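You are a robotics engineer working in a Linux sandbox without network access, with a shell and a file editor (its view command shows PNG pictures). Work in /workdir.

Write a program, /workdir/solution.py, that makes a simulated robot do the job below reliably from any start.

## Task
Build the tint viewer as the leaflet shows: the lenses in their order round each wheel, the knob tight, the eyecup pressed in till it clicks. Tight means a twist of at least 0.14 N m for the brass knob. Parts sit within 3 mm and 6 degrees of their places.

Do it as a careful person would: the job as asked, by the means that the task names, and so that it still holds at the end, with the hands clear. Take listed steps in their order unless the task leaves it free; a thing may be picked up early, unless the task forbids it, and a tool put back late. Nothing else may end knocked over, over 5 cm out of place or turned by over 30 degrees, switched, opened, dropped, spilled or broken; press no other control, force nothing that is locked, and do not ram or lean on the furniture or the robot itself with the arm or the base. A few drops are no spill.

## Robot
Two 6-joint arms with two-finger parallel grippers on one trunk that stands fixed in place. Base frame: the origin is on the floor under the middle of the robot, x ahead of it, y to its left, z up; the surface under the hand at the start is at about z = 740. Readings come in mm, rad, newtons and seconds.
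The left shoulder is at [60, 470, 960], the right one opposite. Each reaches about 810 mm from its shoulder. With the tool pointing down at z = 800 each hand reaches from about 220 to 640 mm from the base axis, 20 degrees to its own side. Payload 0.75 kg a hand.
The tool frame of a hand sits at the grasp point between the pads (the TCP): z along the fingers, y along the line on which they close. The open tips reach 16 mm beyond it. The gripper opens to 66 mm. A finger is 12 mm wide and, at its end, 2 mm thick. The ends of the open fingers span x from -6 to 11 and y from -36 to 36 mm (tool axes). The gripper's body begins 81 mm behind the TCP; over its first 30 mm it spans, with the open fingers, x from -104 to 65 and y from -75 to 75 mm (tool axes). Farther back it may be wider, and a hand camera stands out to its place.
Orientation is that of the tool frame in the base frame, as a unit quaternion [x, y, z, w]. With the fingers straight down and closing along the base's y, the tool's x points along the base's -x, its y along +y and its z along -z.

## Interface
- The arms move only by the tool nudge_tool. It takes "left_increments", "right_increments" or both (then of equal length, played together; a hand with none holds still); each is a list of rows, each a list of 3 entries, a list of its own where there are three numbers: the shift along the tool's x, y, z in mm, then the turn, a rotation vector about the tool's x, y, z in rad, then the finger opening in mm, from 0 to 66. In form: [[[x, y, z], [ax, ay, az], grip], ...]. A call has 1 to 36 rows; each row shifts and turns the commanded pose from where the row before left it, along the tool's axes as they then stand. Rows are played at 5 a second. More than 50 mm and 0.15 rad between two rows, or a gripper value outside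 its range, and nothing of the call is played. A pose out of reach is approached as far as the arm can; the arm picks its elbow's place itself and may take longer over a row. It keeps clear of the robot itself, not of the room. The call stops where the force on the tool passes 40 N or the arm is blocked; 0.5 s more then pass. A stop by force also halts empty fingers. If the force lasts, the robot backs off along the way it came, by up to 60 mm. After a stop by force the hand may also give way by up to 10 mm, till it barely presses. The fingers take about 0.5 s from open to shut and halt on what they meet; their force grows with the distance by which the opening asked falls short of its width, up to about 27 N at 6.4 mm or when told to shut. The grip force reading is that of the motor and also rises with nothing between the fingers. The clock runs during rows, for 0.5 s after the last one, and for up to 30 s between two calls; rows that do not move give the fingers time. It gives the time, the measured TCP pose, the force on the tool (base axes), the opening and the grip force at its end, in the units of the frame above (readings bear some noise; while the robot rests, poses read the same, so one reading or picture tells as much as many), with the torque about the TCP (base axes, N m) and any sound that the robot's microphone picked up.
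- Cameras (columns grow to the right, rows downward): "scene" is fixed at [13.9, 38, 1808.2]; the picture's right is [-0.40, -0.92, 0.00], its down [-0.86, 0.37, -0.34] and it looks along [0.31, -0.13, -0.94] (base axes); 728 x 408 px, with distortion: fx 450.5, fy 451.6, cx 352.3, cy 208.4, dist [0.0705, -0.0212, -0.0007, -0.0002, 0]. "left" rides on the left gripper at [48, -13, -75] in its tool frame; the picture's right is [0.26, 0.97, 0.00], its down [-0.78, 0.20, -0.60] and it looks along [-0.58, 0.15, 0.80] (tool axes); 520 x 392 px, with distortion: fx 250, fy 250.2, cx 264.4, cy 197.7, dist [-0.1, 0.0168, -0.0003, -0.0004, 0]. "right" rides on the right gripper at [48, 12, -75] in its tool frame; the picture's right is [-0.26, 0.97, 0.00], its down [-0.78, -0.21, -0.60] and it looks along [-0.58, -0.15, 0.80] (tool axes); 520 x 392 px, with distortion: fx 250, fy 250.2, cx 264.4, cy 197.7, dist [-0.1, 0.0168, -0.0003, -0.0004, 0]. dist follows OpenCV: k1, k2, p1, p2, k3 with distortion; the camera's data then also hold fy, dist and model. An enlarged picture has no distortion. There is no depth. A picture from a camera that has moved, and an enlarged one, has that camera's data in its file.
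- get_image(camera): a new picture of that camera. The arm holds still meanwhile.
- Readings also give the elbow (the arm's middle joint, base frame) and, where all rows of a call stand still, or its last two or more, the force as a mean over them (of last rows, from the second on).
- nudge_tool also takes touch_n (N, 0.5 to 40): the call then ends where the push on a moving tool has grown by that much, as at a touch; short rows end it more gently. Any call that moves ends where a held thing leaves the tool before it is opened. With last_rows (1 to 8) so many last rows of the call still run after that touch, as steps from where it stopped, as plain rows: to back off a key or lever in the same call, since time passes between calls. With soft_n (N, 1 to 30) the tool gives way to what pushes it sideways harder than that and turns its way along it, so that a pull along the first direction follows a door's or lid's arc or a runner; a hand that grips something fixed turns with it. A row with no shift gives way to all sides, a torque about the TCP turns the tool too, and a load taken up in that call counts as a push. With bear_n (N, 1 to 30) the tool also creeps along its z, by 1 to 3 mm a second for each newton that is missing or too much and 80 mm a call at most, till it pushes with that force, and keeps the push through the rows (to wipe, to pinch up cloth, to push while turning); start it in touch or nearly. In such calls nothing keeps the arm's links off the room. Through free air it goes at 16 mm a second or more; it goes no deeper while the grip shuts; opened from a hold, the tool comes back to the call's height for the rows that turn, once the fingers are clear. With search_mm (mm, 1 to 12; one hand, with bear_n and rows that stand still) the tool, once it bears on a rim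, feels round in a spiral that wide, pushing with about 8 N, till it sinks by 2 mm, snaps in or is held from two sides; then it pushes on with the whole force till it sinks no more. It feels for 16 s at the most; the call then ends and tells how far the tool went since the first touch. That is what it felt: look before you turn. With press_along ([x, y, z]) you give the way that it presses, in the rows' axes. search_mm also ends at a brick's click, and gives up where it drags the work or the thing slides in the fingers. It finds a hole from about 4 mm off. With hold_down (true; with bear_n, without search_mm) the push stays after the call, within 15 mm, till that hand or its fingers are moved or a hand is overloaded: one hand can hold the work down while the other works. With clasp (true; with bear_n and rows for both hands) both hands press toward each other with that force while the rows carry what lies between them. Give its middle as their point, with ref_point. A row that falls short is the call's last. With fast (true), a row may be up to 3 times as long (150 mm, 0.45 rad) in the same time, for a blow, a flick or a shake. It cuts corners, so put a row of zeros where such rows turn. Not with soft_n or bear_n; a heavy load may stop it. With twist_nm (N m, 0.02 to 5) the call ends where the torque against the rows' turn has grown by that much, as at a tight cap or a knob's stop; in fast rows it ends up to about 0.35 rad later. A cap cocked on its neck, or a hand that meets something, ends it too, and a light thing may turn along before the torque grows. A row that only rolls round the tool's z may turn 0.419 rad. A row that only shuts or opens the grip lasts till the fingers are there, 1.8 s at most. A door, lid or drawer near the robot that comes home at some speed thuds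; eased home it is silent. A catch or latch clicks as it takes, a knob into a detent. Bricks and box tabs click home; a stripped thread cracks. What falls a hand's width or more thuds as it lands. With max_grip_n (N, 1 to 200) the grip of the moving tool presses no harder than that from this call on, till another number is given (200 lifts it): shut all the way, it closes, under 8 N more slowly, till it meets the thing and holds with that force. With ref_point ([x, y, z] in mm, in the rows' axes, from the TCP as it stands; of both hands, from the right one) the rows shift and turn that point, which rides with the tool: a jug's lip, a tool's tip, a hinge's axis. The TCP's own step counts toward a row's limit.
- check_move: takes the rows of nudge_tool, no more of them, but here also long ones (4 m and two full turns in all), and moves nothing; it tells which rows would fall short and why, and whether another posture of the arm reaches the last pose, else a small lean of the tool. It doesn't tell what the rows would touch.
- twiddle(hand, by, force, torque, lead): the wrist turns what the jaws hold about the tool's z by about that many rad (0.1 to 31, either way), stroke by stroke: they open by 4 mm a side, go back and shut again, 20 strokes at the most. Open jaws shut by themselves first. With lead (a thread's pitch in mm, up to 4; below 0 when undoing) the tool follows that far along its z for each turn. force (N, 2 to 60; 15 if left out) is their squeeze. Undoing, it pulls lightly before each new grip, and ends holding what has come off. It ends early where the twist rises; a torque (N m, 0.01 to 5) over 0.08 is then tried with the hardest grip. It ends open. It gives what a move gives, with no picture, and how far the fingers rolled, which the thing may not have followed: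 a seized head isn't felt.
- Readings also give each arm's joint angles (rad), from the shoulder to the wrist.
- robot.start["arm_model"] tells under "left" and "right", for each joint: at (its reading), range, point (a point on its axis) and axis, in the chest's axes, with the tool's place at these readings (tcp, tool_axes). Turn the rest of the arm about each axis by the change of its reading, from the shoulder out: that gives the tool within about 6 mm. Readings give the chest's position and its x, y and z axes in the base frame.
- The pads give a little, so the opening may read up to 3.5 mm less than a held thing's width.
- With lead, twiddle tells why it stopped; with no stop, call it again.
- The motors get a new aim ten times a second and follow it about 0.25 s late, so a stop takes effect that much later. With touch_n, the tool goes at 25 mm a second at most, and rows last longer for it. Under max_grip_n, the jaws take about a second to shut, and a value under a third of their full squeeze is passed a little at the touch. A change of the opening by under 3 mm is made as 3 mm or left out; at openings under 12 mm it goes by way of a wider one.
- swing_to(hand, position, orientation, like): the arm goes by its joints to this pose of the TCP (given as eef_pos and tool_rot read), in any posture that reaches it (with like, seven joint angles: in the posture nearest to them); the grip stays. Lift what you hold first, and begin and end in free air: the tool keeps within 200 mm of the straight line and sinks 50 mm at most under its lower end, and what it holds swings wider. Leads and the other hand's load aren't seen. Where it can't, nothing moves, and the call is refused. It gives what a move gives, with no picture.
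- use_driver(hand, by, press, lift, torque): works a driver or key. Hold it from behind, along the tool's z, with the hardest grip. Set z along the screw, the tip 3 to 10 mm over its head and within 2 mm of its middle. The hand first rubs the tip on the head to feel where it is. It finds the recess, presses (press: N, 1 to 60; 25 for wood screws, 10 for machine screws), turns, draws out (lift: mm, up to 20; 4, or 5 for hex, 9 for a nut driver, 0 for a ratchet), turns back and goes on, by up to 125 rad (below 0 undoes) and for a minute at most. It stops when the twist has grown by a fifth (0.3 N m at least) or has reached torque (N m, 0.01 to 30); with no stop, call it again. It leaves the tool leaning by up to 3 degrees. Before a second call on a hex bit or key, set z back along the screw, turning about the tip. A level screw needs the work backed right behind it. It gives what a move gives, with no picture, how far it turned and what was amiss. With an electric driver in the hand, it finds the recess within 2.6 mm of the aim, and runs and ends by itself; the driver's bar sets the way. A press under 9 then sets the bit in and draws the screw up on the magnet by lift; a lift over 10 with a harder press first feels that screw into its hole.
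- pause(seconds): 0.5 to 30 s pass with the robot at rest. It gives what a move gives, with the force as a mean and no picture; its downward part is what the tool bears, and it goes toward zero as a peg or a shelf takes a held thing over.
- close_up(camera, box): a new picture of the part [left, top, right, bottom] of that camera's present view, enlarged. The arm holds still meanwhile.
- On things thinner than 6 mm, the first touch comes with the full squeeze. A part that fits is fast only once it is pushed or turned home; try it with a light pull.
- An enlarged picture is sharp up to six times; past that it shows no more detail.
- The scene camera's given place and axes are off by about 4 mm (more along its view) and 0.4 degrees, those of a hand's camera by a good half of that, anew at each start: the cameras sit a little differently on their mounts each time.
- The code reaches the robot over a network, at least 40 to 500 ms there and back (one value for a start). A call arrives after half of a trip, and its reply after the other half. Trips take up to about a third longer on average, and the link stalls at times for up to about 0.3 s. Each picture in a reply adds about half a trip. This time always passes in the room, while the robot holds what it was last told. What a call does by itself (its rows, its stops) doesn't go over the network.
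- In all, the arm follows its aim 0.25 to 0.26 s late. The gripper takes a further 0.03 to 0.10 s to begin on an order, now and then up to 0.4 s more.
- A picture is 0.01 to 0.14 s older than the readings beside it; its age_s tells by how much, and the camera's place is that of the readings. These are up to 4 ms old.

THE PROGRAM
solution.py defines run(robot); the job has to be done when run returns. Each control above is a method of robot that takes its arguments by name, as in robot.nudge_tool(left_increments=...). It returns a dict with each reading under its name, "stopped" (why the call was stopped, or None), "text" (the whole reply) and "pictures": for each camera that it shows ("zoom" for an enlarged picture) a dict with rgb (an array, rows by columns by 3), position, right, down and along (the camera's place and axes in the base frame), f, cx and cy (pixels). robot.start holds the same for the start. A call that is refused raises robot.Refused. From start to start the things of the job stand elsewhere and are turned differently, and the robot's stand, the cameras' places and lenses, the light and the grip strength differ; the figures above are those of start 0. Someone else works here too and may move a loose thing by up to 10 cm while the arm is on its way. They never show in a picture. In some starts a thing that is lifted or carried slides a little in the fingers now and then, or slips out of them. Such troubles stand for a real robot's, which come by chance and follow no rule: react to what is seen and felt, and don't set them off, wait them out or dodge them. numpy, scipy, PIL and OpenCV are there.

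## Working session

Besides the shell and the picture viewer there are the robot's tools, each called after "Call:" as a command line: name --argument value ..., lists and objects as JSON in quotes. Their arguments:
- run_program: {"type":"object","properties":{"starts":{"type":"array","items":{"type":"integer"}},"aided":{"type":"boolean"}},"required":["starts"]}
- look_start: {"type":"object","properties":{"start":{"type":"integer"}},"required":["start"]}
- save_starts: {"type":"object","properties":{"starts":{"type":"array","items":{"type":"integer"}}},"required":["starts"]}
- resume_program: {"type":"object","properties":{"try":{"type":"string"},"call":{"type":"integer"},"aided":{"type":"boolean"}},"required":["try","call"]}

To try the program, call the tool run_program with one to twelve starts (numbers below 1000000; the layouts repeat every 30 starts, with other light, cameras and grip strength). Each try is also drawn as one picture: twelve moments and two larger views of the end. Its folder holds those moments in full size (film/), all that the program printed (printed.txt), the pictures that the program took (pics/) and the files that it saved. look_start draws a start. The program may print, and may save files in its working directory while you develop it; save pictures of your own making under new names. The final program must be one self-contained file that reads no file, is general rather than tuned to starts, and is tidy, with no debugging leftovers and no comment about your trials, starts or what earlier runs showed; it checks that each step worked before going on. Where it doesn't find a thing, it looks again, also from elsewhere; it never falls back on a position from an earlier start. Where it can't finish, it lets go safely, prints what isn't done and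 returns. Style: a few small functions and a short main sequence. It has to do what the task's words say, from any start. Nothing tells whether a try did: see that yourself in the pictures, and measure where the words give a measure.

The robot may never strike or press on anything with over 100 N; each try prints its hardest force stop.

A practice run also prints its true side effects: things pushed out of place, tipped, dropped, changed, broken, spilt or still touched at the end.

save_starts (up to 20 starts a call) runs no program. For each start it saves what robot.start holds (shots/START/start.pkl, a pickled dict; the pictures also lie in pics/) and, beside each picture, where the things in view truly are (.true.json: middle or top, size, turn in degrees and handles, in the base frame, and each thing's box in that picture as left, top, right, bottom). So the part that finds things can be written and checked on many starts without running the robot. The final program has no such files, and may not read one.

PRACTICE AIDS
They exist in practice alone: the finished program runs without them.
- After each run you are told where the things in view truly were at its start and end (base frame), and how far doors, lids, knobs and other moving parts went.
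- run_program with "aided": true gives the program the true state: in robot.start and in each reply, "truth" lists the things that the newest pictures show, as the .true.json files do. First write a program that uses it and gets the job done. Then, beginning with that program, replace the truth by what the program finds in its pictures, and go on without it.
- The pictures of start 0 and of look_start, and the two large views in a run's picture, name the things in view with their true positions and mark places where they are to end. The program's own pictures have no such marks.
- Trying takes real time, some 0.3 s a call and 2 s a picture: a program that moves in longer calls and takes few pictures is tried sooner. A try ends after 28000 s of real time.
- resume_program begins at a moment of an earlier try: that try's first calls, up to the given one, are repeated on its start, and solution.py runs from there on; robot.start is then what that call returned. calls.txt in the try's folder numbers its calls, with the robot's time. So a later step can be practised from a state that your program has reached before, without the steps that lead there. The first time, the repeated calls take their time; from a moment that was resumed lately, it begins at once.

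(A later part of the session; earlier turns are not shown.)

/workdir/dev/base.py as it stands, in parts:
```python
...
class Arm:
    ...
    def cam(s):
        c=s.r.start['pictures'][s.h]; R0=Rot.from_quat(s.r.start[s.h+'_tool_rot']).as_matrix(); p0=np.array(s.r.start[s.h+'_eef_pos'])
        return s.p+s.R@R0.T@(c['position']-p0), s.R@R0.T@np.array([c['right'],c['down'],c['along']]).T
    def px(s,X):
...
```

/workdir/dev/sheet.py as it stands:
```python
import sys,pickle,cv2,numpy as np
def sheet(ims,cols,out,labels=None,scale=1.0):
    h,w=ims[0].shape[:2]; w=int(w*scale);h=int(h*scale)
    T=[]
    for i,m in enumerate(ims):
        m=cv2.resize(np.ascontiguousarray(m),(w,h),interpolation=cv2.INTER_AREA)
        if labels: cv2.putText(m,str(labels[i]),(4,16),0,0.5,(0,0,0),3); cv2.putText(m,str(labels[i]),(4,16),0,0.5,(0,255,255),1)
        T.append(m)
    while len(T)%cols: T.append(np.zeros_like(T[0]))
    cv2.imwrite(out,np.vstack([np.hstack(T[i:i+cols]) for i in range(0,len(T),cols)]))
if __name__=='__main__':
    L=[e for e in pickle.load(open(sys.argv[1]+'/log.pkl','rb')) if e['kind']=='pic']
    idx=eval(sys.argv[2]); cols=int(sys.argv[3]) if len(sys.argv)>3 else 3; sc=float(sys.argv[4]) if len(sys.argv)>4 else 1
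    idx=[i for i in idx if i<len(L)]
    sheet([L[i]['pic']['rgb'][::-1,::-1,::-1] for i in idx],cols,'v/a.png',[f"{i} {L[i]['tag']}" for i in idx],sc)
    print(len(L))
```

View /workdir/v/a.png

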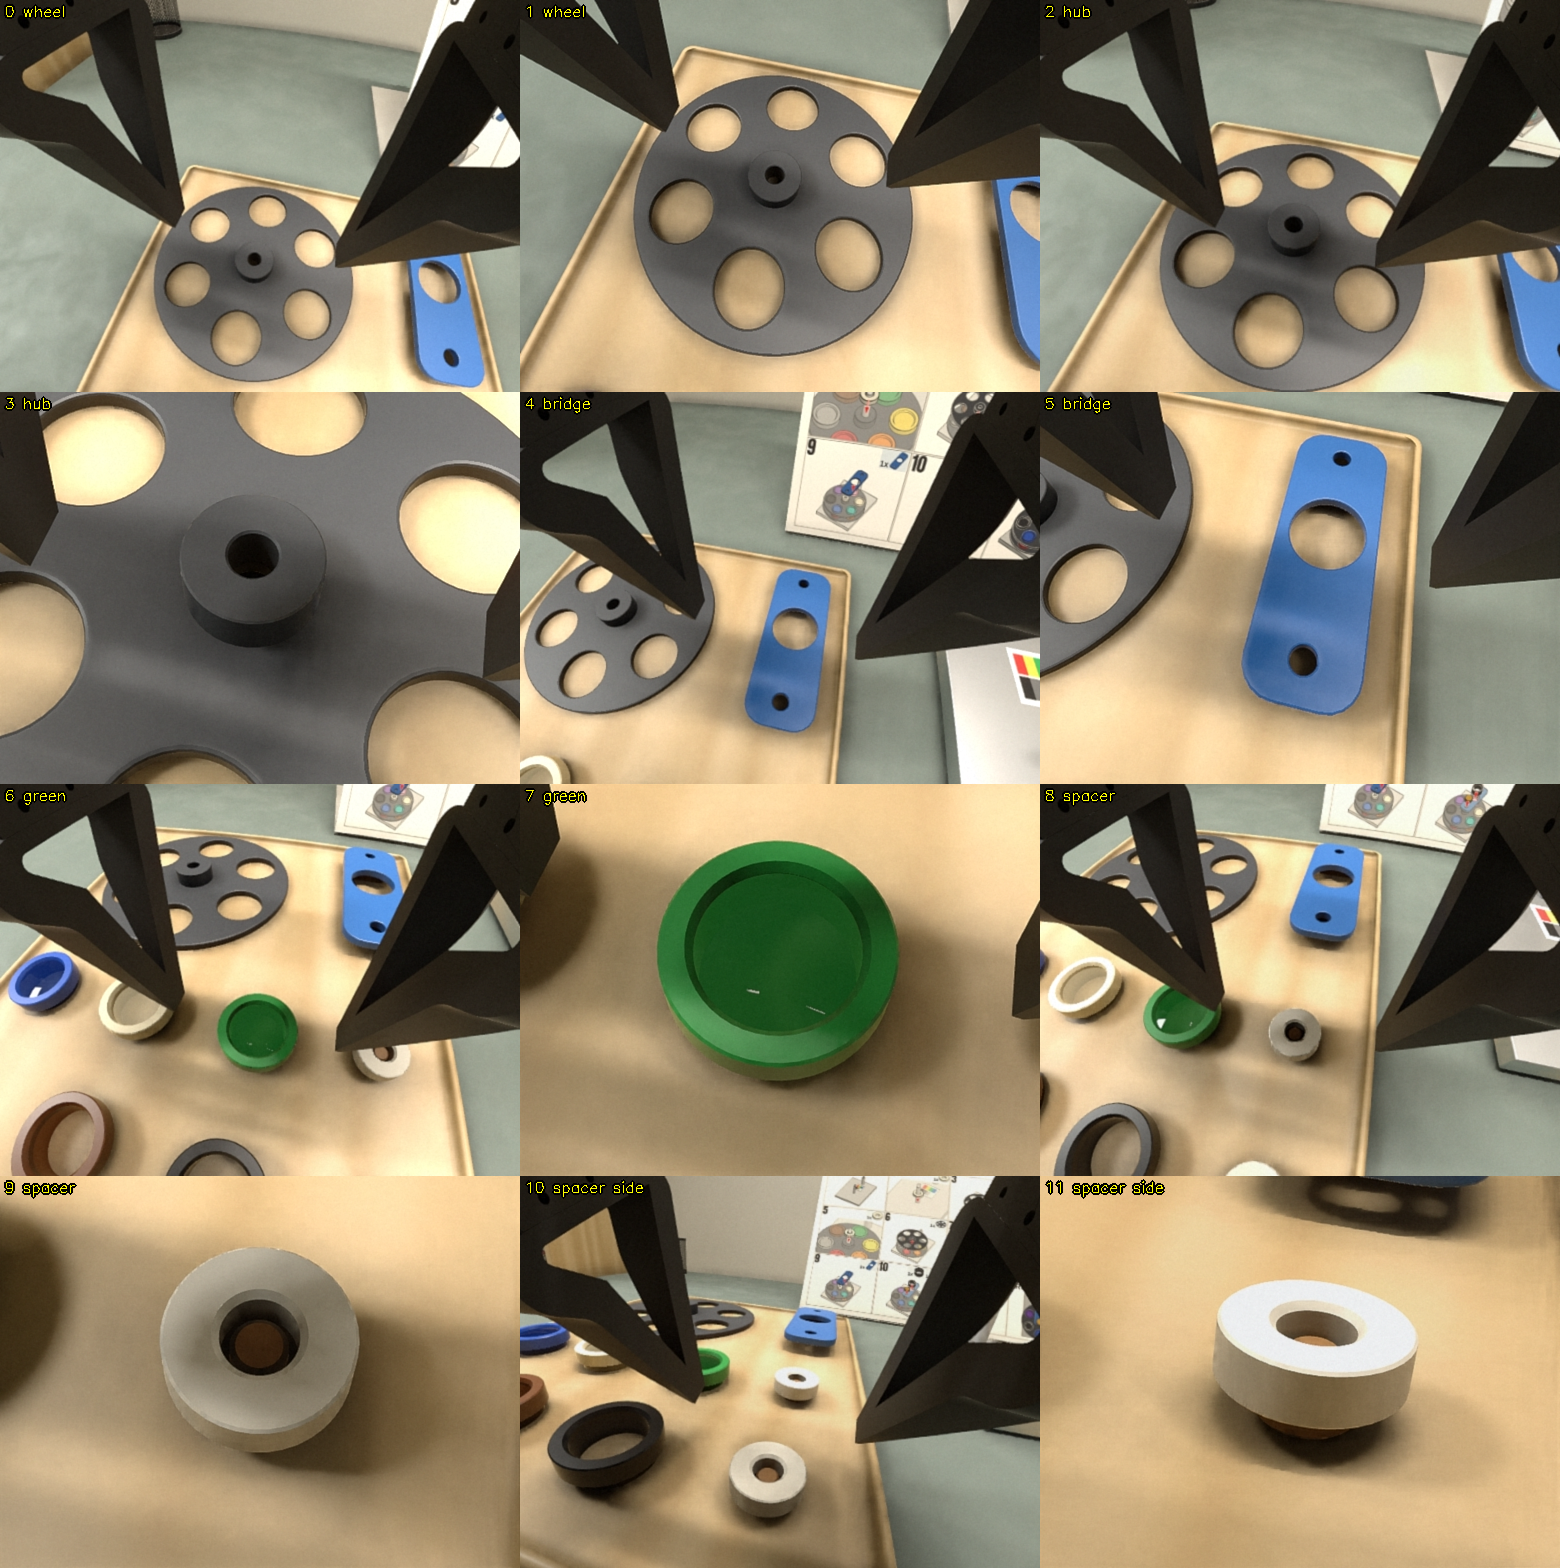

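```bash
cd /workdir; python3 dev/sheet.py runs/004_start0 "[13,15,16,17,18,19,20,21,23,25,27,28]" 3
```

```text
29
```

View /workdir/v/a.png

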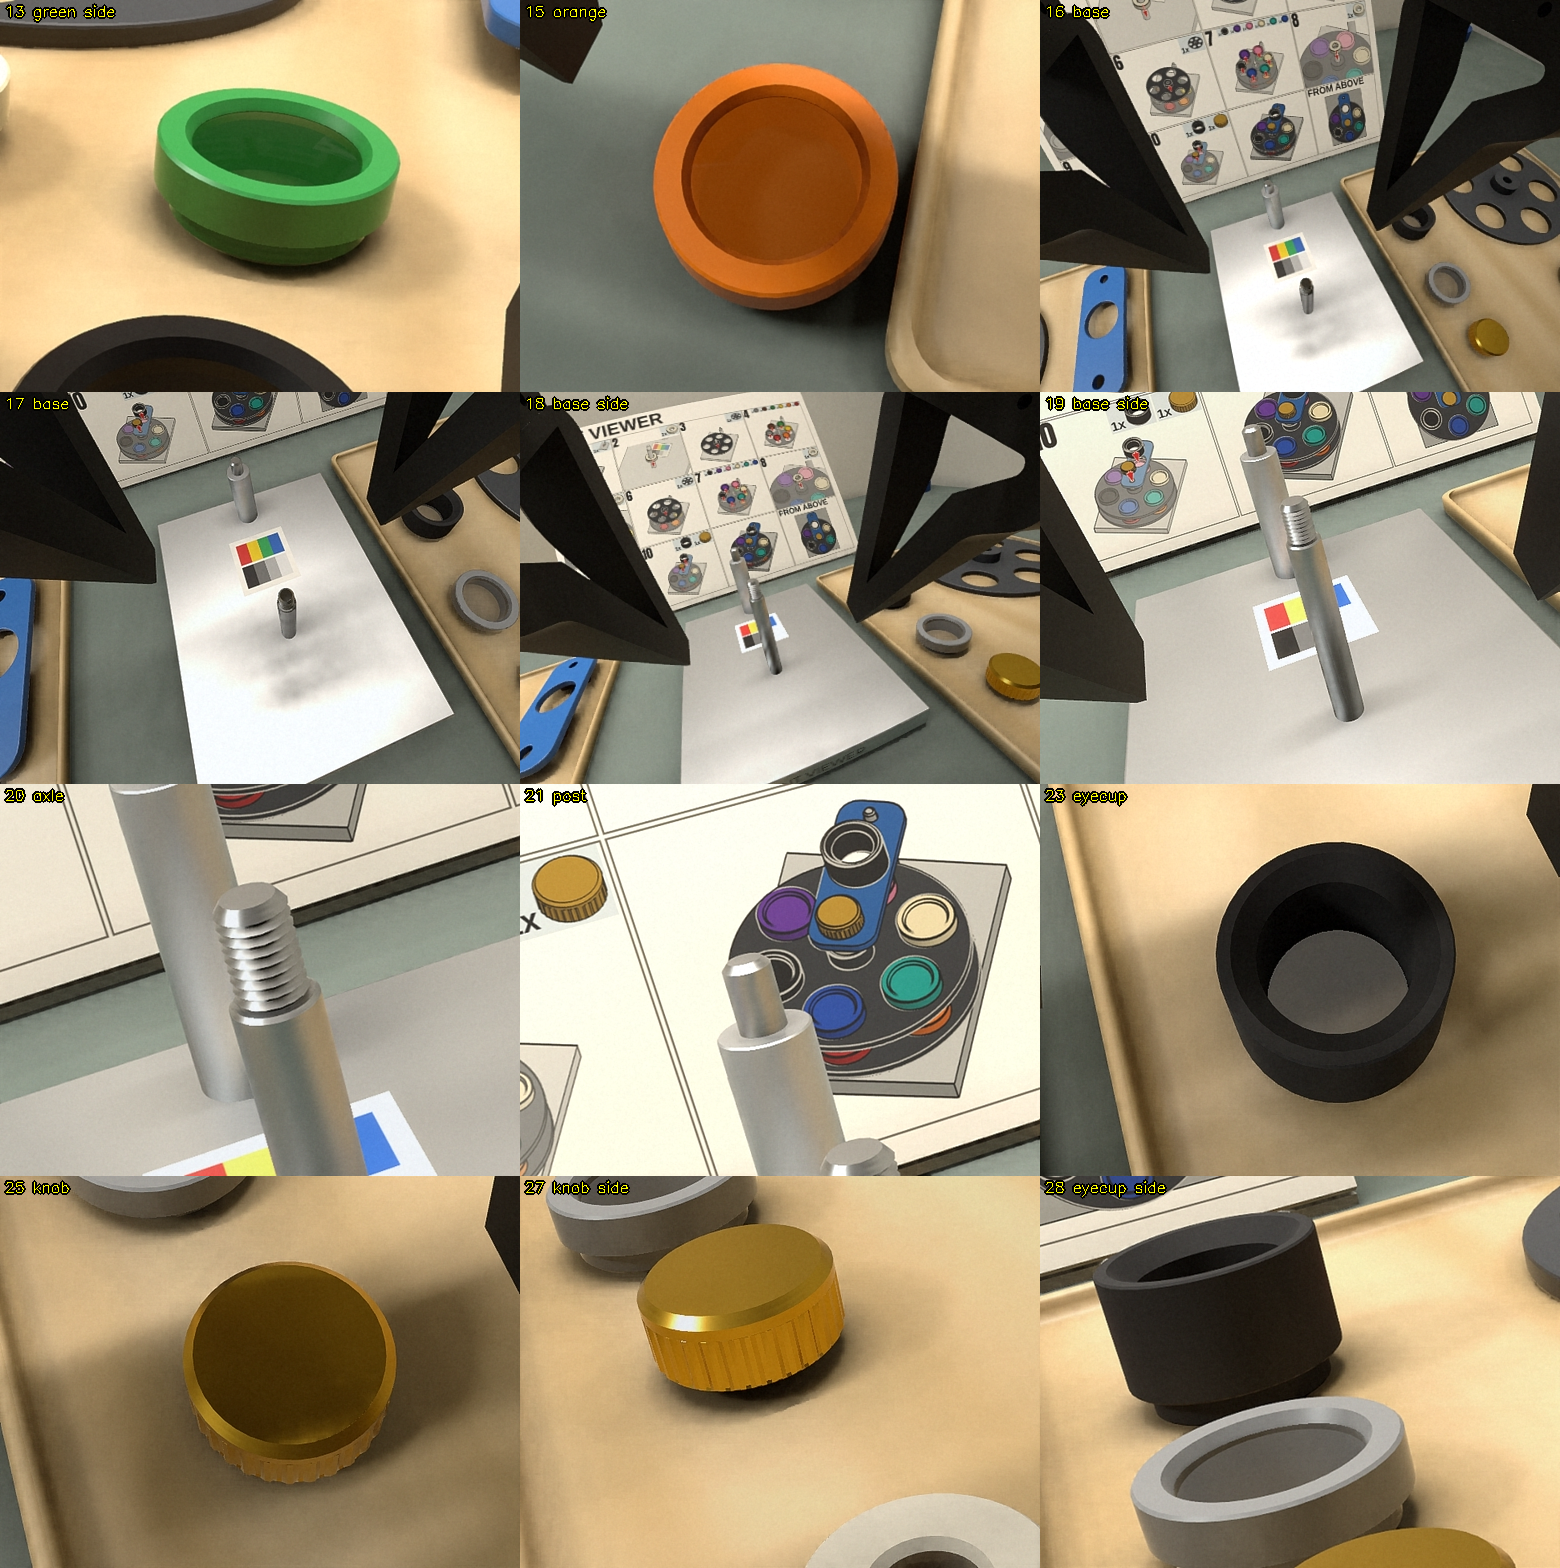

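```bash
cd /workdir; cat > dev/kin.py <<'EOF'
import numpy as np
from scipy.spatial.transform import Rotation as Rot
J=[0,1,3,4,5,6]
class Kin:
    def __init__(s,m,chest):
        s.q0=np.array(m['at'])[J]; s.pt=np.array(m['point'])[J]+chest; a=np.array(m['axis'])[J]; s.ax=a/np.linalg.norm(a,axis=1)[:,None]
        s.tcp=np.array(m['tcp'])+chest; s.R=Rot.from_matrix(np.array(m['tool_axes']).T).as_matrix()
    def fk(s,q,jac=False):
        R=np.eye(3);t=np.zeros(3);P=[];A=[]
        for i in range(6):
            P.append(R@s.pt[i]+t);A.append(R@s.ax[i])
            Ri=Rot.from_rotvec(s.ax[i]*(q[i]-s.q0[i])).as_matrix()
            t=R@(s.pt[i]-Ri@s.pt[i])+t;R=R@Ri
        p=R@s.tcp+t
        if jac: return p,R@s.R,np.vstack([np.cross(A,p-np.array(P)).T,np.array(A).T])
        return p,R@s.R
    def ik(s,p,R,q):
        q=np.array(q,float)
        for i in range(30):
            a,B,Jm=s.fk(q,True); e=np.r_[p-a,Rot.from_matrix(R@B.T).as_rotvec()]
            d=np.linalg.solve(Jm,e); q+=d*min(1,0.3/max(abs(d).max(),1e-9))
            if abs(d).max()<1e-7:break
        return q
EOF
cat > /tmp/t.py <<'EOF'
import sys;sys.path.insert(0,'dev')
from kin import *;import pickle
np.set_printoptions(suppress=True,precision=2,linewidth=200)
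S=pickle.load(open('shots/0/start.pkl','rb'));L=pickle.load(open('runs/004_start0/log.pkl','rb'))
for e in L:
    if e['kind']!='move':continue
    h=e['h'];K=Kin(S['arm_model'][h],np.array([0,0,960.]));r=e['r'];q=np.array(r[h+'_joint angles'])[J]
    p,R=K.fk(q);Rr=Rot.from_quat(r[h+'_tool_rot']).as_matrix()
    qc=K.ik(e['cp'],e['cR'],q); qr=K.ik(np.array(r[h+'_eef_pos']),Rr,q)
    print(h,p-r[h+'_eef_pos'],Rot.from_matrix(R@Rr.T).as_rotvec()*1e3,'cmd-q',(qc-q)*1e3,'pos',r[h+'_eef_pos']-e['cp'],q)
EOF
python3 /tmp/t.py
```

```text
right [0.1  0.12 0.21] [ 0.35  0.   -0.91] cmd-q [ -8.18 -12.6   17.91  -4.93 -10.95  -4.06] pos [2.7 3.3 1.6] [ 0.08 -0.26  2.04  0.01  1.36  0.08]
left [0.17 0.27 0.44] [-1.99  0.14 -0.42] cmd-q [-4.38 10.57  2.1  -1.51 -4.41 -5.42] pos [-1.  -2.7  5.4] [0.63 0.59 1.35 0.   1.2  0.63]
left [0.01 0.06 0.07] [-2.02  1.4   1.3 ] cmd-q [ -4.38  10.02  12.18  -2.48 -14.93  -4.5 ] pos [ 0.7 -3.8  8.1] [0.63 0.68 1.39 0.   1.06 0.63]
left [-0.22 -0.44 -0.19] [0.58 0.21 0.  ] cmd-q [ -3.15  -1.32  17.29  -2.43 -10.8    0.96] pos [-0.5 -2.2  4.6] [0.81 1.02 0.6  0.   1.52 0.81]
left [ 0.46 -0.06  0.47] [ 0.46 -1.24  0.48] cmd-q [  0.51 -13.7    7.58  -2.27  -8.76   1.25] pos [-1.3  0.9 -5.1] [0.9  0.65 1.5  0.   1.   0.9 ]
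left [ 0.41 -0.16  0.02] [-2.49 -1.05  1.72] cmd-q [ 0.56 12.23 -9.37 -1.28  4.22  1.39] pos [-0.5  0.4  3.9] [0.97 0.8  1.22 0.   1.12 0.97]
left [-0.15  0.   -0.14] [ 1.27 -0.31 -1.53] cmd-q [  0.76 -19.44   6.87   1.53  -5.29  -0.18] pos [ 0.5  2.  -7.5] [ 1.23  0.69  1.59 -0.67  0.82  1.69]
left [0.19 0.5  0.11] [0.19 0.17 2.26] cmd-q [  3.26 -10.18  -2.83   7.56  -1.85  -7.71] pos [ 1.   3.  -4.6] [ 1.23  0.51  1.91 -0.77  0.71  1.83]
left [ 0.18  0.26 -0.14] [ 1.67 -0.76  0.16] cmd-q [  5.25   4.62 -14.57   3.65   3.04   4.24] pos [ 0.4  4.2 -2. ] [ 0.94  0.37  1.44 -0.    1.34  0.94]
left [-0.05 -0.41  0.08] [-0.7  -0.29  0.67] cmd-q [ -5.87 -11.27  17.32  -6.12  -2.82   2.54] pos [ 2.7 -4.8 -0.3] [0.7  0.17 2.37 0.01 0.59 0.69]
left [0.12 0.37 0.02] [1.85 0.84 1.75] cmd-q [ -7.52 -12.67   0.32  -9.77   3.72  -3.47] pos [-0.5 -4.1 -3.1] [ 0.29 -0.27  2.25  0.01  1.18  0.29]
right [-0.35 -0.01  0.24] [-0.15  0.98 -0.63] cmd-q [ 2.97  9.88  2.26 -2.47 -8.96  6.97] pos [ 0.  -1.3  4.7] [0.67 0.29 1.54 0.   1.31 0.66]
right [-0.26  0.32  0.28] [ 0.49 -0.8   0.69] cmd-q [ 4.45  6.61  2.46 -1.47 -6.89  5.47] pos [ 1.1 -2.1  3.7] [0.68 0.52 1.28 0.   1.34 0.68]
right [ 0.38 -0.23 -0.26] [-0.85  0.   -1.92] cmd-q [  6.16 -10.01  -0.26  -7.49  -1.43  10.37] pos [ 0.  -2.8 -4.7] [ 0.94  0.34  1.93 -0.65  0.69  1.4 ]
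right [-0.21 -0.16 -0.34] [-1.17  0.84 -1.21] cmd-q [ 8.73 -6.82 -7.35 -6.56  0.44 12.64] pos [-1.3 -3.1 -4.2] [0.48 0.21 1.86 0.01 1.08 0.47]
right [ 0.08 -0.    0.33] [0.89 1.09 0.2 ] cmd-q [  3.18  11.2  -10.74  -8.61  -5.15   4.08] pos [-3.2 -1.3  2.1] [0.39 0.54 1.61 0.01 0.99 0.39]
right [-0.23 -0.35  0.29] [-0.38  0.25 -0.13] cmd-q [ -6.2   -7.76  10.55  -6.34 -14.54  -1.58] pos [-1.   3.1 -0.9] [0.54 0.33 2.1  0.01 0.73 0.53]
right [-0.21 -0.12  0.21] [-0.77  0.57  0.08] cmd-q [ -0.64   0.49  17.81 -44.28  -3.47  41.41] pos [3.3 4.  2. ] [ 0.89  0.19  2.55 -1.4   0.39  2.21]
right [-0.02  0.06  0.35] [-1.99 -0.46  0.51] cmd-q [ 3.27  3.79 -8.74 -4.49 10.19  4.13] pos [-0.5 -0.8 -1.3] [0.55 0.08 2.04 0.01 1.02 0.55]
```

```bash
cd /workdir; cat > dev/meas.py <<'EOF'
# dev: measure dimensions by edge fitting with free parameters
import numpy as np, cv2, pickle
from scipy.spatial.transform import Rotation as Rot
from scipy.optimize import least_squares
np.set_printoptions(suppress=True,precision=2,linewidth=200)
def pics(run): return [e for e in pickle.load(open(run+'/log.pkl','rb')) if e['kind']=='pic']
class V:
    def __init__(s,P):
        s.P=P; s.rgb=P['rgb']; s.img=cv2.GaussianBlur(np.sqrt(P['rgb'].astype(np.float32)+4)*16,(0,0),0.7)
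        s.c=np.array(P['position']); s.M=Rot.from_matrix(np.array([P['right'],P['down'],P['along']]).T).as_matrix()
        s.f=np.array([P['f'],P.get('fy',P['f'])]); s.o=np.array([P['cx'],P['cy']]); s.k=P.get('dist',np.zeros(5))
    def proj(s,X):
        v=(X-s.c)@s.M; x=v[...,:2]/v[...,2:]; r2=(x*x).sum(-1,keepdims=True); k=s.k
        a,b=x[...,:1],x[...,1:]
        x=x*(1+k[0]*r2+k[1]*r2*r2)+np.concatenate([2*k[2]*a*b+k[3]*(r2+2*a*a),k[2]*(r2+2*b*b)+2*k[3]*a*b],-1)
        return x*s.f+s.o
    def ray(s,uv):
        K=np.array([[s.f[0],0,s.o[0]],[0,s.f[1],s.o[1]],[0,0,1]])
        x=cv2.undistortPoints(np.array(uv,float).reshape(-1,1,2),K,np.array(s.k,float)).reshape(-1,2)
        return np.c_[x,np.ones(len(x))]@s.M.T
    def hit(s,uv,z):
        d=s.ray(uv); return s.c+d*((z-s.c[2])/d[:,2])[:,None]
    def edges(s,u,n,r):
        o=np.arange(-r-1,r+1.01,0.5); t=np.c_[-n[:,1],n[:,0]]
        pr=0
        for a in(-1.5,0,1.5):
            g=(u[:,None]+n[:,None]*o[None,:,None]+a*t[:,None]).astype(np.float32)
            pr=pr+cv2.remap(s.img,g[...,0],g[...,1],cv2.INTER_LINEAR,borderMode=cv2.BORDER_REPLICATE)/3
        d=np.linalg.norm(pr[:,2:]-pr[:,:-2],axis=2); o=o[1:-1]
        w=np.sqrt(d[:,1:-1])*np.exp(-0.5*(o[1:-1]/r)**2)*((d[:,1:-1]>=d[:,2:])&(d[:,1:-1]>=d[:,:-2]))
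        i=w.argmax(1)+1; k=np.arange(len(u)); a,b,c=d[k,i-1],d[k,i],d[k,i+1]
        off=o[i]+0.5*np.clip(0.5*(a-c)/np.minimum(a-2*b+c,-1e-6),-1,1)
        ok=(w.max(1)>0)&(b>2.5)&(u[:,0]>2)&(u[:,1]>2)&(u[:,0]<s.img.shape[1]-3)&(u[:,1]<s.img.shape[0]-3)
        return off,ok
def circ(x,y,z,r,a0=0,a1=360,n=48):
    a=np.radians(np.linspace(a0,a1,n,endpoint=False)); P=np.c_[x+r*np.cos(a),y+r*np.sin(a),z+0*a]; return P,np.c_[-np.sin(a),np.cos(a),0*a]
def seg(a,b,n=20):
    a=np.array(a,float);b=np.array(b,float);t=np.linspace(0.05,0.95,n)[:,None];return a+(b-a)*t,np.tile((b-a)/np.linalg.norm(b-a),(n,1))
def side(x,y,r,z0,z1,eye,n=12):
    d=eye[:2]-[x,y];L=np.linalg.norm(d);a=np.arctan2(d[1],d[0]);b=np.arccos(min(1,r/L))
    return [seg([x+r*np.cos(c),y+r*np.sin(c),z0],[x+r*np.cos(c),y+r*np.sin(c),z1],n) for c in(a+b,a-b)]
def place(x,P): return Rot.from_rotvec(x[3:6]).apply(P)+x[:3]
def fit(views,models,poses,par,free,ranges=(8,5,3,2,2),fixpose=False):
    par=dict(par); poses=[np.array(p,float) for p in poses]
    def unpack(z):
        p=dict(par); p.update(zip(free,z[6*len(views):])); return z[:6*len(views)].reshape(-1,6),p
    def pts(v,m,x,p):
        eye=Rot.from_rotvec(x[3:]).inv().apply(v.c-x[:3]); E=m(p,eye); P=np.vstack([e[0] for e in E]);T=np.vstack([e[1] for e in E])
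        u=v.proj(place(x,P)); t=v.proj(place(x,P+0.01*T))-u; t/=np.linalg.norm(t,axis=1)[:,None]; return u,np.c_[-t[:,1],t[:,0]]
    z=np.r_[np.ravel(poses),[par[k] for k in free]]; z0=z.copy()
    for r in ranges:
        X,p=unpack(z); obs=[]
        for v,m,x in zip(views,models,X):
            u,n=pts(v,m,x,p); off,ok=v.edges(u,n,r); obs.append((u+n*off[:,None],n,ok))
        def res(z):
            X,p=unpack(z)
            w=np.r_[np.tile([.01,.01,.01,1,1,1],len(views)),np.full(len(free),0.05)]
            return np.concatenate([((pts(v,m,x,p)[0]-o[0])*o[1]).sum(1)[o[2]] for v,m,x,o in zip(views,models,X,obs)]+[(z-z0)*w])
        sol=least_squares(res,z,loss='cauchy',f_scale=max(0.3,r/6),x_scale='jac',max_nfev=15); z=sol.x
    X,p=unpack(z); out=[]
    for v,m,x in zip(views,models,X):
        im=cv2.resize(v.rgb[:,:,::-1],None,fx=2,fy=2,interpolation=cv2.INTER_CUBIC); u,n=pts(v,m,x,p); off,ok=v.edges(u,n,2)
        for a,g in zip(u,ok&(abs(off)<0.7)): cv2.circle(im,tuple(np.round((a*2+0.5)*8).astype(int).tolist()),8,(0,255,0) if g else (0,0,255),-1,cv2.LINE_AA,3)
        out.append(im[::-1,::-1].copy())
    print('med res',np.median(abs(sol.fun)))
    return X,p,out
def coarse(v,m,x,p,R=40,step=1.5):
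    x=np.array(x,float); eye=Rot.from_rotvec(x[3:]).inv().apply(v.c-x[:3]); E=m(p,eye); P=np.vstack([e[0] for e in E]);T=np.vstack([e[1] for e in E])
    im=cv2.GaussianBlur(v.img,(0,0),1.5); gx=cv2.Sobel(im,-1,1,0)/8; gy=cv2.Sobel(im,-1,0,1)/8
    g=np.arange(-R,R,step); best=(-1,0)
    u=v.proj(place(x,P)); t=v.proj(place(x,P+0.01*T))-u; t/=np.linalg.norm(t,axis=1)[:,None]
    for dz in(-12,-8,-4,0,4,8,12):
        D=np.array([[a,b,dz] for a in g for b in g]); U=v.proj(place(x,P)[None]+D[:,None]).astype(np.float32)
        s=np.linalg.norm(cv2.remap(gx,U[...,0],U[...,1],1)*t[:,1,None]-cv2.remap(gy,U[...,0],U[...,1],1)*t[:,0,None],axis=2)
        s=np.minimum(s,12).mean(1)
        if s.max()>best[0]: best=(s.max(),D[s.argmax()])
    x[:3]+=best[1]; return x
EOF
cat > /tmp/t.py <<'EOF'
import sys;sys.path.insert(0,'dev')
from meas import *
from sheet import sheet
L=pics('runs/004_start0')
def wheel(p,eye):
    E=[circ(0,0,p['t'],80,n=120),circ(0,0,18,p['hub']),circ(0,0,18,p['bore'],n=24)]
    for k in range(6):
        c=p['R']*np.array([np.cos(k*np.pi/3),np.sin(k*np.pi/3)]); E.append(circ(*c,p['t'],p['r']))
    return E
def wheel2(p,eye):
    # silhouettes only: near half of hole = top edge, far half = bottom edge
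    a=np.degrees(np.arctan2(eye[1],eye[0]))
    E=[circ(0,0,p['t'],80,a+70,a+290,n=80),circ(0,0,18,p['hub']),circ(0,0,18,p['bore'],n=24)]
    for k in range(6):
        c=p['R']*np.array([np.cos(k*np.pi/3),np.sin(k*np.pi/3)]); a=np.degrees(np.arctan2(eye[1]-c[1],eye[0]-c[0]))
        E+=[circ(*c,p['t'],p['r'],a-70,a+70,20),circ(*c,p['b'],p['r2'],a+110,a+250,20)]
    return E
par=dict(t=4,hub=14,bore=5.5,R=54,r=17,b=0,r2=17)
vs=[V(L[i]['pic']) for i in(0,1,2,3)]
X=[coarse(v,wheel2,[483,180,745,0,0,0],par,R=24) for v in vs]
X[3]=X[2];X[1]=X[0];print(X)
X,par,o=fit(vs[:3],[wheel2]*3,X[:3],par,['R','r','r2'],ranges=(10,8,5))
X=list(X)+[X[2]]
X,par,o=fit(vs,[wheel2]*4,X,par,['t','hub','bore','R','r','r2'],ranges=(8,5,3,2,2))
print(np.c_[X[:,:3],np.degrees(X[:,3:])],par)
sheet([o[1],o[3]],2,'v/a.png',scale=0.8)
EOF
python3 /tmp/t.py
```

```text
[array([484.5, 183. , 745. ,   0. ,   0. ,   0. ]), array([484.5, 183. , 745. ,   0. ,   0. ,   0. ]), array([484.5, 181.5, 745. ,   0. ,   0. ,   0. ]), array([484.5, 181.5, 745. ,   0. ,   0. ,   0. ])]
med res 0.12237038276890493
med res 0.1392277954226539
[[485.44 183.24 744.03   1.27  -0.54   1.82]
 [485.49 183.48 744.49   1.26  -0.71   1.83]
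 [484.58 181.57 744.42   1.23  -0.57   1.68]
 [484.76 181.82 744.34   1.28  -0.92   1.65]] {'t': np.float64(4.7312828913180605), 'hub': np.float64(14.944467621701454), 'bore': np.float64(5.155738295274627), 'R': np.float64(54.02304340943809), 'r': np.float64(17.213801223688353), 'b': 0, 'r2': np.float64(17.716541546139876)}
```

View /workdir/v/a.png

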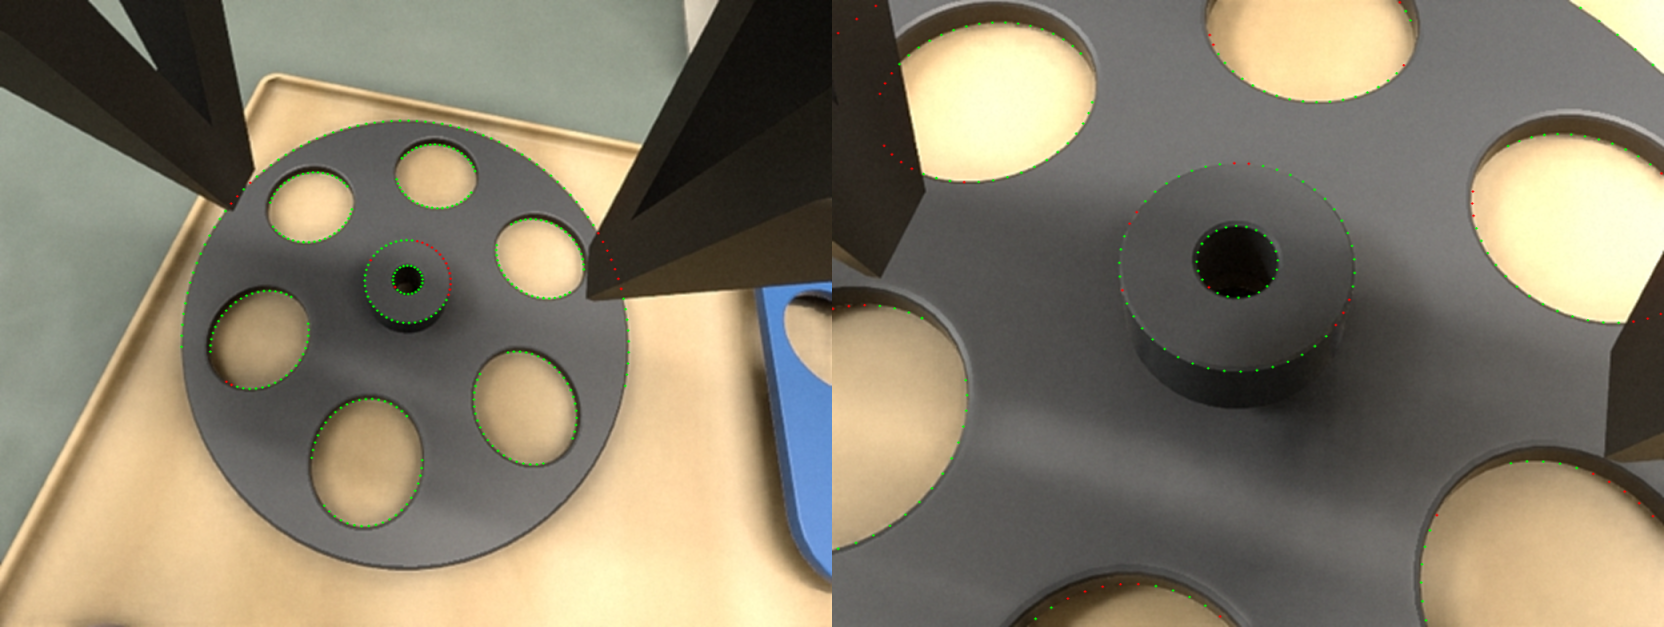

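```bash
cd /workdir; cat > /tmp/t.py <<'EOF'
import sys;sys.path.insert(0,'dev')
from meas import *
from sheet import sheet
L=pics('runs/004_start0')
def az(eye,c=(0,0)): return np.degrees(np.arctan2(eye[1]-c[1],eye[0]-c[0]))
def pr(X,par): print(np.c_[X[:,:3],np.degrees(X[:,3:])],{k:round(float(v),2) for k,v in par.items()})
def lens(p,eye):
    a=az(eye); steep=eye[2]/np.hypot(*eye[:2])>1
    E=[circ(0,0,14,p['rt'],a+120,a+240),circ(0,0,14,p['rt'],a-50,a+50),circ(0,0,p['zc'],20,a-70,a+70),circ(0,0,14,p['ri'],a+100,a+260),circ(0,0,p['zb'],20,a-70,a+70)]+side(0,0,20,p['zb'],13,eye)
    E+=[circ(0,0,p['zi'],p['ri2'],a+110,a+250)]
    if not steep: E+=[circ(0,0,0,p['rp0'],a-40,a+40),circ(0,0,p['zp'],p['rp'],a-60,a+60)]+side(0,0,p['rp'],p['zp'],p['zp']+1,eye,4)
    return E
par=dict(rt=19.3,zc=13.3,ri=15.5,zb=5,zi=12,ri2=14,rp0=15,zp=2,rp=16.8)
vs=[V(L[i]['pic']) for i in(7,13,15)]
X=[coarse(v,lens,x,par,R=12,step=0.7) for v,x in zip(vs,[[357,96,745,0,0,0]]*2+[[271,295,740,0,0,0]])]
X,par,o=fit(vs,[lens]*3,X,par,[],ranges=(10,8,5))
X,par,o=fit(vs,[lens]*3,X,par,list(par),ranges=(5,4,3,2,2));pr(X,par)
def sp(p,eye):
    a=az(eye)
    return [circ(0,0,8,p['rt'],a+120,a+240),circ(0,0,p['zc'],13,a-70,a+70),circ(0,0,8,p['ri'],a+100,a+260),circ(0,0,p['zb'],13,a-70,a+70),circ(0,0,p['zi'],p['ri2'],a+110,a+250)]+side(0,0,13,1,7,eye)
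par=dict(rt=12.5,zc=7.5,ri=6.3,zb=0.5,zi=7,ri2=5.3)
vs=[V(L[i]['pic']) for i in(9,11)]
X=[coarse(v,sp,[359,34,751,0,0,0],par,R=12,step=0.5) for v in vs]
X,par,o2=fit(vs,[sp]*2,X,par,[],ranges=(10,8,5))
X,par,o2=fit(vs,[sp]*2,X,par,list(par),ranges=(5,4,3,2,2));pr(X,par)
sheet([o[0],o[1],o2[0],o2[1]],2,'v/a.png',scale=0.7)
EOF
python3 /tmp/t.py
```

```text
med res 0.6081555069162464
med res 0.17143285687208787
[[359.66  97.31 744.46   0.83  -0.1    0.02]
 [356.6   94.32 748.66  -0.63  -0.91   0.  ]
 [271.54 295.9  740.3    0.27   0.38   0.01]] {'rt': 19.63, 'zc': 12.96, 'ri': 15.4, 'zb': 5.55, 'zi': 12.39, 'ri2': 13.87, 'rp0': 14.66, 'zp': 0.94, 'rp': 16.01}
med res 0.31036656476145813
med res 0.09606856218908369
[[362.07  34.88 750.56   0.98  -0.86  -0.  ]
 [361.88  32.25 753.28  -0.64  -0.64   0.  ]] {'rt': 12.74, 'zc': 7.54, 'ri': 6.35, 'zb': 0.22, 'zi': 7.01, 'ri2': 5.28}
```

View /workdir/v/a.png

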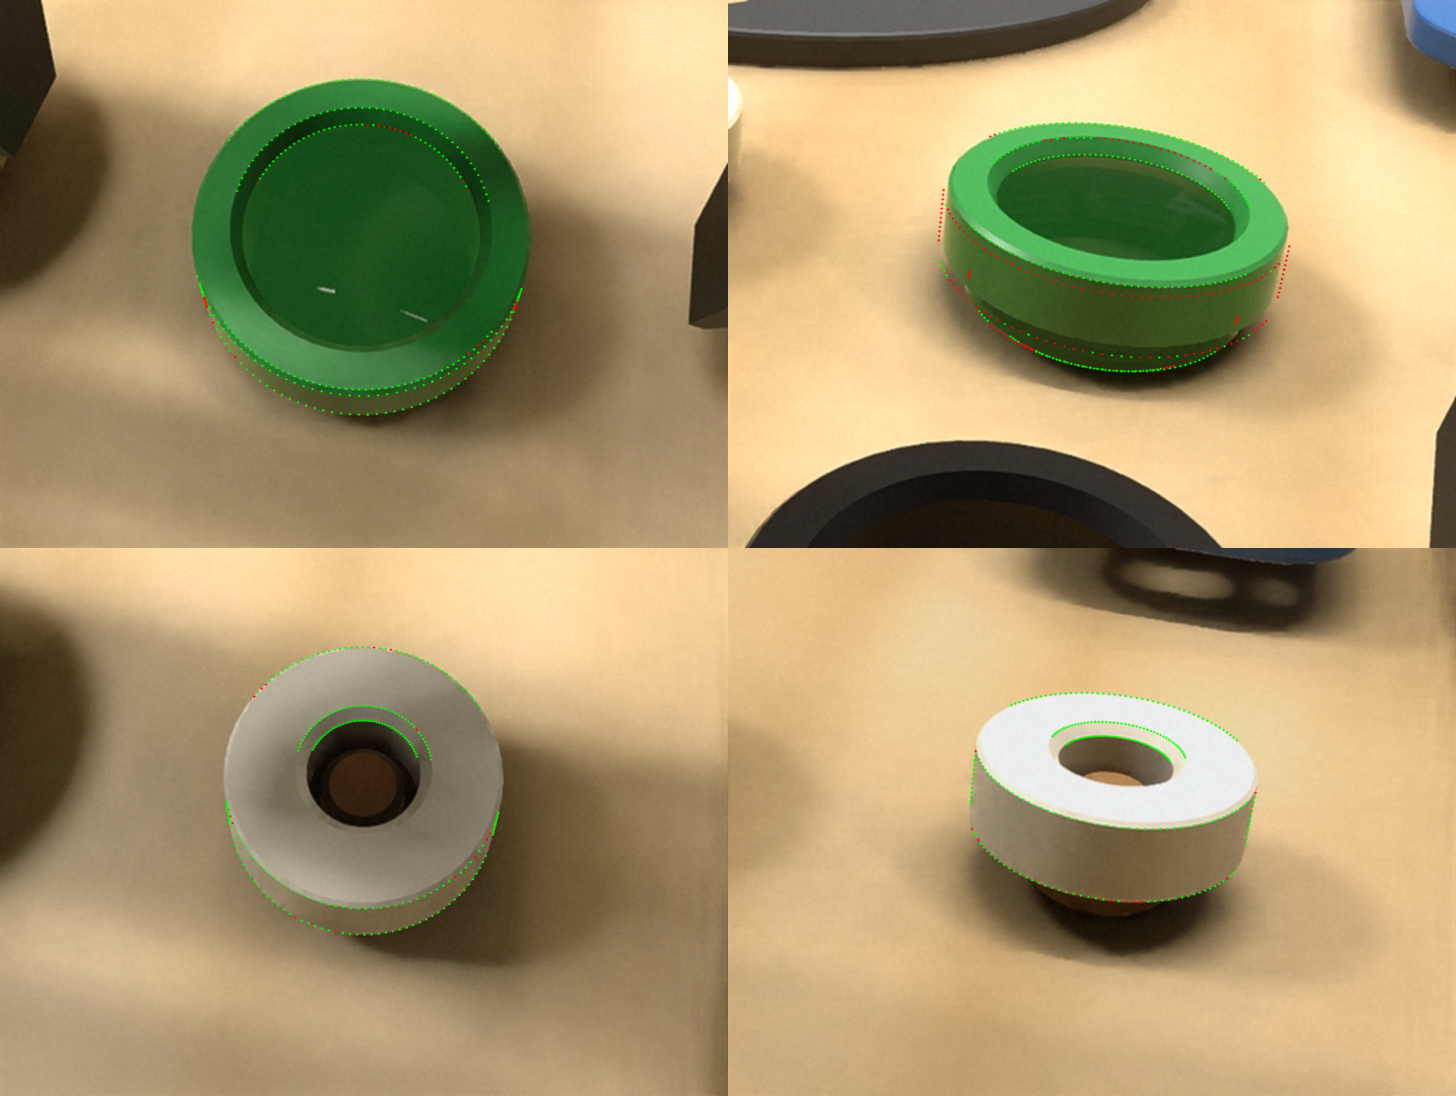

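```bash
cd /workdir; cat > /tmp/t.py <<'EOF'
import sys;sys.path.insert(0,'dev')
from meas import *
from sheet import sheet
L=pics('runs/004_start0')
def az(eye,c=(0,0)): return np.degrees(np.arctan2(eye[1]-c[1],eye[0]-c[0]))
def pr(X,par): print(np.c_[X[:,:3],np.degrees(X[:,3:])],{k:round(float(v),2) for k,v in par.items()})
def lens(p,eye):
    a=az(eye); steep=eye[2]/np.hypot(*eye[:2])>1
    E=[circ(0,0,14,p['rt'],a+120,a+240),circ(0,0,p['zc'],20,a-70,a+70),circ(0,0,14,p['ri'],a+100,a+260),circ(0,0,p['zb'],20,a-70,a+70)]+side(0,0,20,p['zb'],13,eye,30)
    E+=[circ(0,0,p['zi'],p['ri2'],a+110,a+250)]
    if not steep: E+=[circ(0,0,0,p['rp0'],a-40,a+40),circ(0,0,p['zp'],p['rp'],a-60,a+60)]+side(0,0,p['rp'],p['zp'],p['zp']+1,eye,4)
    return E
par=dict(rt=19.4,zc=13.4,ri=15.5,zb=5,zi=12.5,ri2=14,rp0=15,zp=2,rp=16.8)
vs=[V(L[i]['pic']) for i in(7,13,15)]
X=[[359.66,97.31,744.46,.014,0,0],[358.6,94.32,747,-.01,-.01,0],[271.54,295.9,740.3,0,0,0]]
X[1]=coarse(vs[1],lens,X[1],par,R=5,step=0.3)
X,par,o=fit(vs,[lens]*3,X,par,[],ranges=(6,4,3))
X,par,o=fit(vs,[lens]*3,X,par,list(par),ranges=(4,3,2,2));pr(X,par)
# rough base landmarks by back-projection (pictures shown rotated 180 deg)
def un(u,v): return [519-u,391-v]
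v=V(L[17]['pic'])
print('corners',v.hit([un(159,525-392),un(324,478-392),un(452,713-392)],752))
print('axle foot',v.hit([un(290,630-392)],752),'post foot',v.hit([un(247,514-392)],752),'axle top',v.hit([un(287,595-392)],835))
print('card',v.hit([un(231,545-392),un(282,529-392),un(300,577-392),un(244,596-392)],752))
v=V(L[5]['pic'])
print('bridge',v.hit([un(1341-1040,458-392),un(1328-1040,533-392),un(1303-1040,660-392),un(1345-1040,436-392),un(1295-1040,712-392),un(1250-1040,620-392),un(1371-1040,640-392)],757))
sheet([o[0],o[1]],2,'v/a.png',scale=0.7)
EOF
python3 /tmp/t.py
```

```text
med res 0.32142236311416983
med res 0.15298019246844144
[[359.71  97.33 744.29   0.85  -0.22  -0.  ]
 [360.61  94.59 747.08  -0.7   -0.22  -0.01]
 [271.54 295.9  740.25   0.32   0.23  -0.  ]] {'rt': 19.68, 'zc': 13.18, 'ri': 15.45, 'zb': 5.64, 'zi': 12.17, 'ri2': 14.02, 'rp0': 14.77, 'zp': 1.69, 'rp': 16.22}
corners [[ 547.71  -89.21  752.  ]
 [ 558.03 -239.26  752.  ]
 [ 372.42 -252.87  752.  ]]
axle foot [[ 441.93 -171.62  752.  ]] post foot [[ 539.1  -162.55  752.  ]] axle top [[ 442.02 -166.42  835.  ]]
card [[ 514.51 -144.04  752.  ]
 [ 517.72 -187.52  752.  ]
 [ 475.47 -189.59  752.  ]
 [ 472.53 -145.77  752.  ]]
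bridge [[547.38  38.85 757.  ]
 [503.5   36.46 757.  ]
 [448.71  34.59 757.  ]
 [562.62  39.58 757.  ]
 [431.45  33.22 757.  ]
 [457.64  58.73 757.  ]
 [462.48  10.63 757.  ]]
```

```bash
cd /workdir; cat > /tmp/t.py <<'EOF'
import sys;sys.path.insert(0,'dev')
from meas import *
from sheet import sheet
L=pics('runs/004_start0')
def az(eye,c=(0,0)): return np.degrees(np.arctan2(eye[1]-c[1],eye[0]-c[0]))
def pr(X,par): print(np.c_[X[:,:3],np.degrees(X[:,3:])],{k:round(float(v),2) for k,v in par.items()})
# base frame: origin under the axle on the table, x toward the post
def base(p,eye):
    t=p['t'];x0=p['x0'];x1=x0+190;D=p['D']
    E=[seg([x0,-75,t],[x1,-75,t],40),seg([x0,75,t],[x1,75,t],40),seg([x1,-75,t],[x1,75,t],40),seg([x0,-75,t],[x0,75,t],40)]
    E+=side(0,0,p['ra'],t+5,p['zs']-2,eye)+side(D,0,p['rp'],t+5,p['zps']-2,eye)+side(D,0,4,p['zps']+3,p['zpt']-2,eye,6)
    a=az(eye);b=az(eye,(D,0))
    E+=[circ(0,0,t,p['ra'],a-60,a+60,10),circ(D,0,t,p['rp'],b-60,b+60,10),circ(0,0,95,p['rtip'],n=20),circ(0,0,p['zs'],p['ra'],a-80,a+80,14),circ(D,0,p['zps'],p['rp'],b-80,b+80,14),circ(D,0,p['zpt'],3.2,n=16)]
    c0,c1,w=p['c0'],p['c1'],p['cw']
    E+=[seg([c1,-w,t],[c1,w,t]),seg([c0,w,t],[c1,w,t]),seg([c0,-w,t],[c1,-w,t]),seg([c0,-w,t],[c0,w,t])]
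    return E
par=dict(t=12,x0=-75,D=98,ra=5,rp=8,zs=82,zps=76,zpt=88,rtip=3,c0=36,c1=72,cw=18)
vs=[V(L[i]['pic']) for i in(16,17,18,19,20,21)]
def pnp(v,pts,uv):
    f=lambda x:(v.proj(place(x,np.array(pts,float)))-np.array([[519-a,391-b] for a,b in uv])).ravel()
    s=least_squares(f,[442,-165,740,0,0,0.05]);print(s.fun);return s.x
x1=pnp(vs[1],[[115,75,12],[115,-75,12],[-75,-75,12],[0,0,95],[98,0,12]],[(159,133),(324,86),(452,321),(287,203),(247,122)])
x2=pnp(vs[2],[[115,-75,12],[-75,-75,12],[0,0,95],[0,0,12],[98,0,88]],[(810-520,587-392),(928-520,708-392),(752-520,573-392),(775-520,670-392),(736-520,549-392)])
X=[x1,x1,x2,x2];X,par,o=fit(vs[:4],[base]*4,X,par,['x0','D','c0','c1','cw'],ranges=(8,6,5,4));pr(X,par)
X,par,o=fit(vs[:4],[base]*4,X,par,list(par),ranges=(5,4,3,2,2));pr(X,par)
sheet([o[1],o[3]],2,'v/a.png',scale=0.8)
EOF
python3 /tmp/t.py
```

```text
[-0.81 -0.56  2.96  2.77  0.69 -1.42 -0.58  0.6  -1.92 -1.03]
[ 0.78 -0.87 -0.14 -0.17  0.7  -0.43 -0.8   0.73 -0.48  0.74]
med res 0.1652295797206189
[[ 441.11 -171.04  742.02   -3.14    0.56    4.33]
 [ 441.49 -170.9   742.09   -3.12    0.63    4.34]
 [ 449.91 -166.46  743.71   -5.22   -0.71    3.33]
 [ 449.73 -166.08  745.43   -5.1     0.01    3.38]] {'t': 12.0, 'x0': -74.89, 'D': 96.78, 'ra': 5.0, 'rp': 8.0, 'zs': 82.0, 'zps': 76.0, 'zpt': 88.0, 'rtip': 3.0, 'c0': 36.7, 'c1': 72.2, 'cw': 17.76}
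med res 0.13010150460247283
[[ 441.3  -171.06  742.7    -3.2     0.15    4.39]
 [ 441.67 -170.84  743.55   -3.07    0.75    4.38]
 [ 449.91 -166.27  745.45   -5.2    -0.6     3.33]
 [ 450.01 -166.05  745.66   -5.13   -0.7     3.37]] {'t': 10.55, 'x0': -75.11, 'D': 96.82, 'ra': 4.99, 'rp': 8.08, 'zs': 83.14, 'zps': 75.33, 'zpt': 85.14, 'rtip': 3.57, 'c0': 36.74, 'c1': 72.23, 'cw': 17.79}
```

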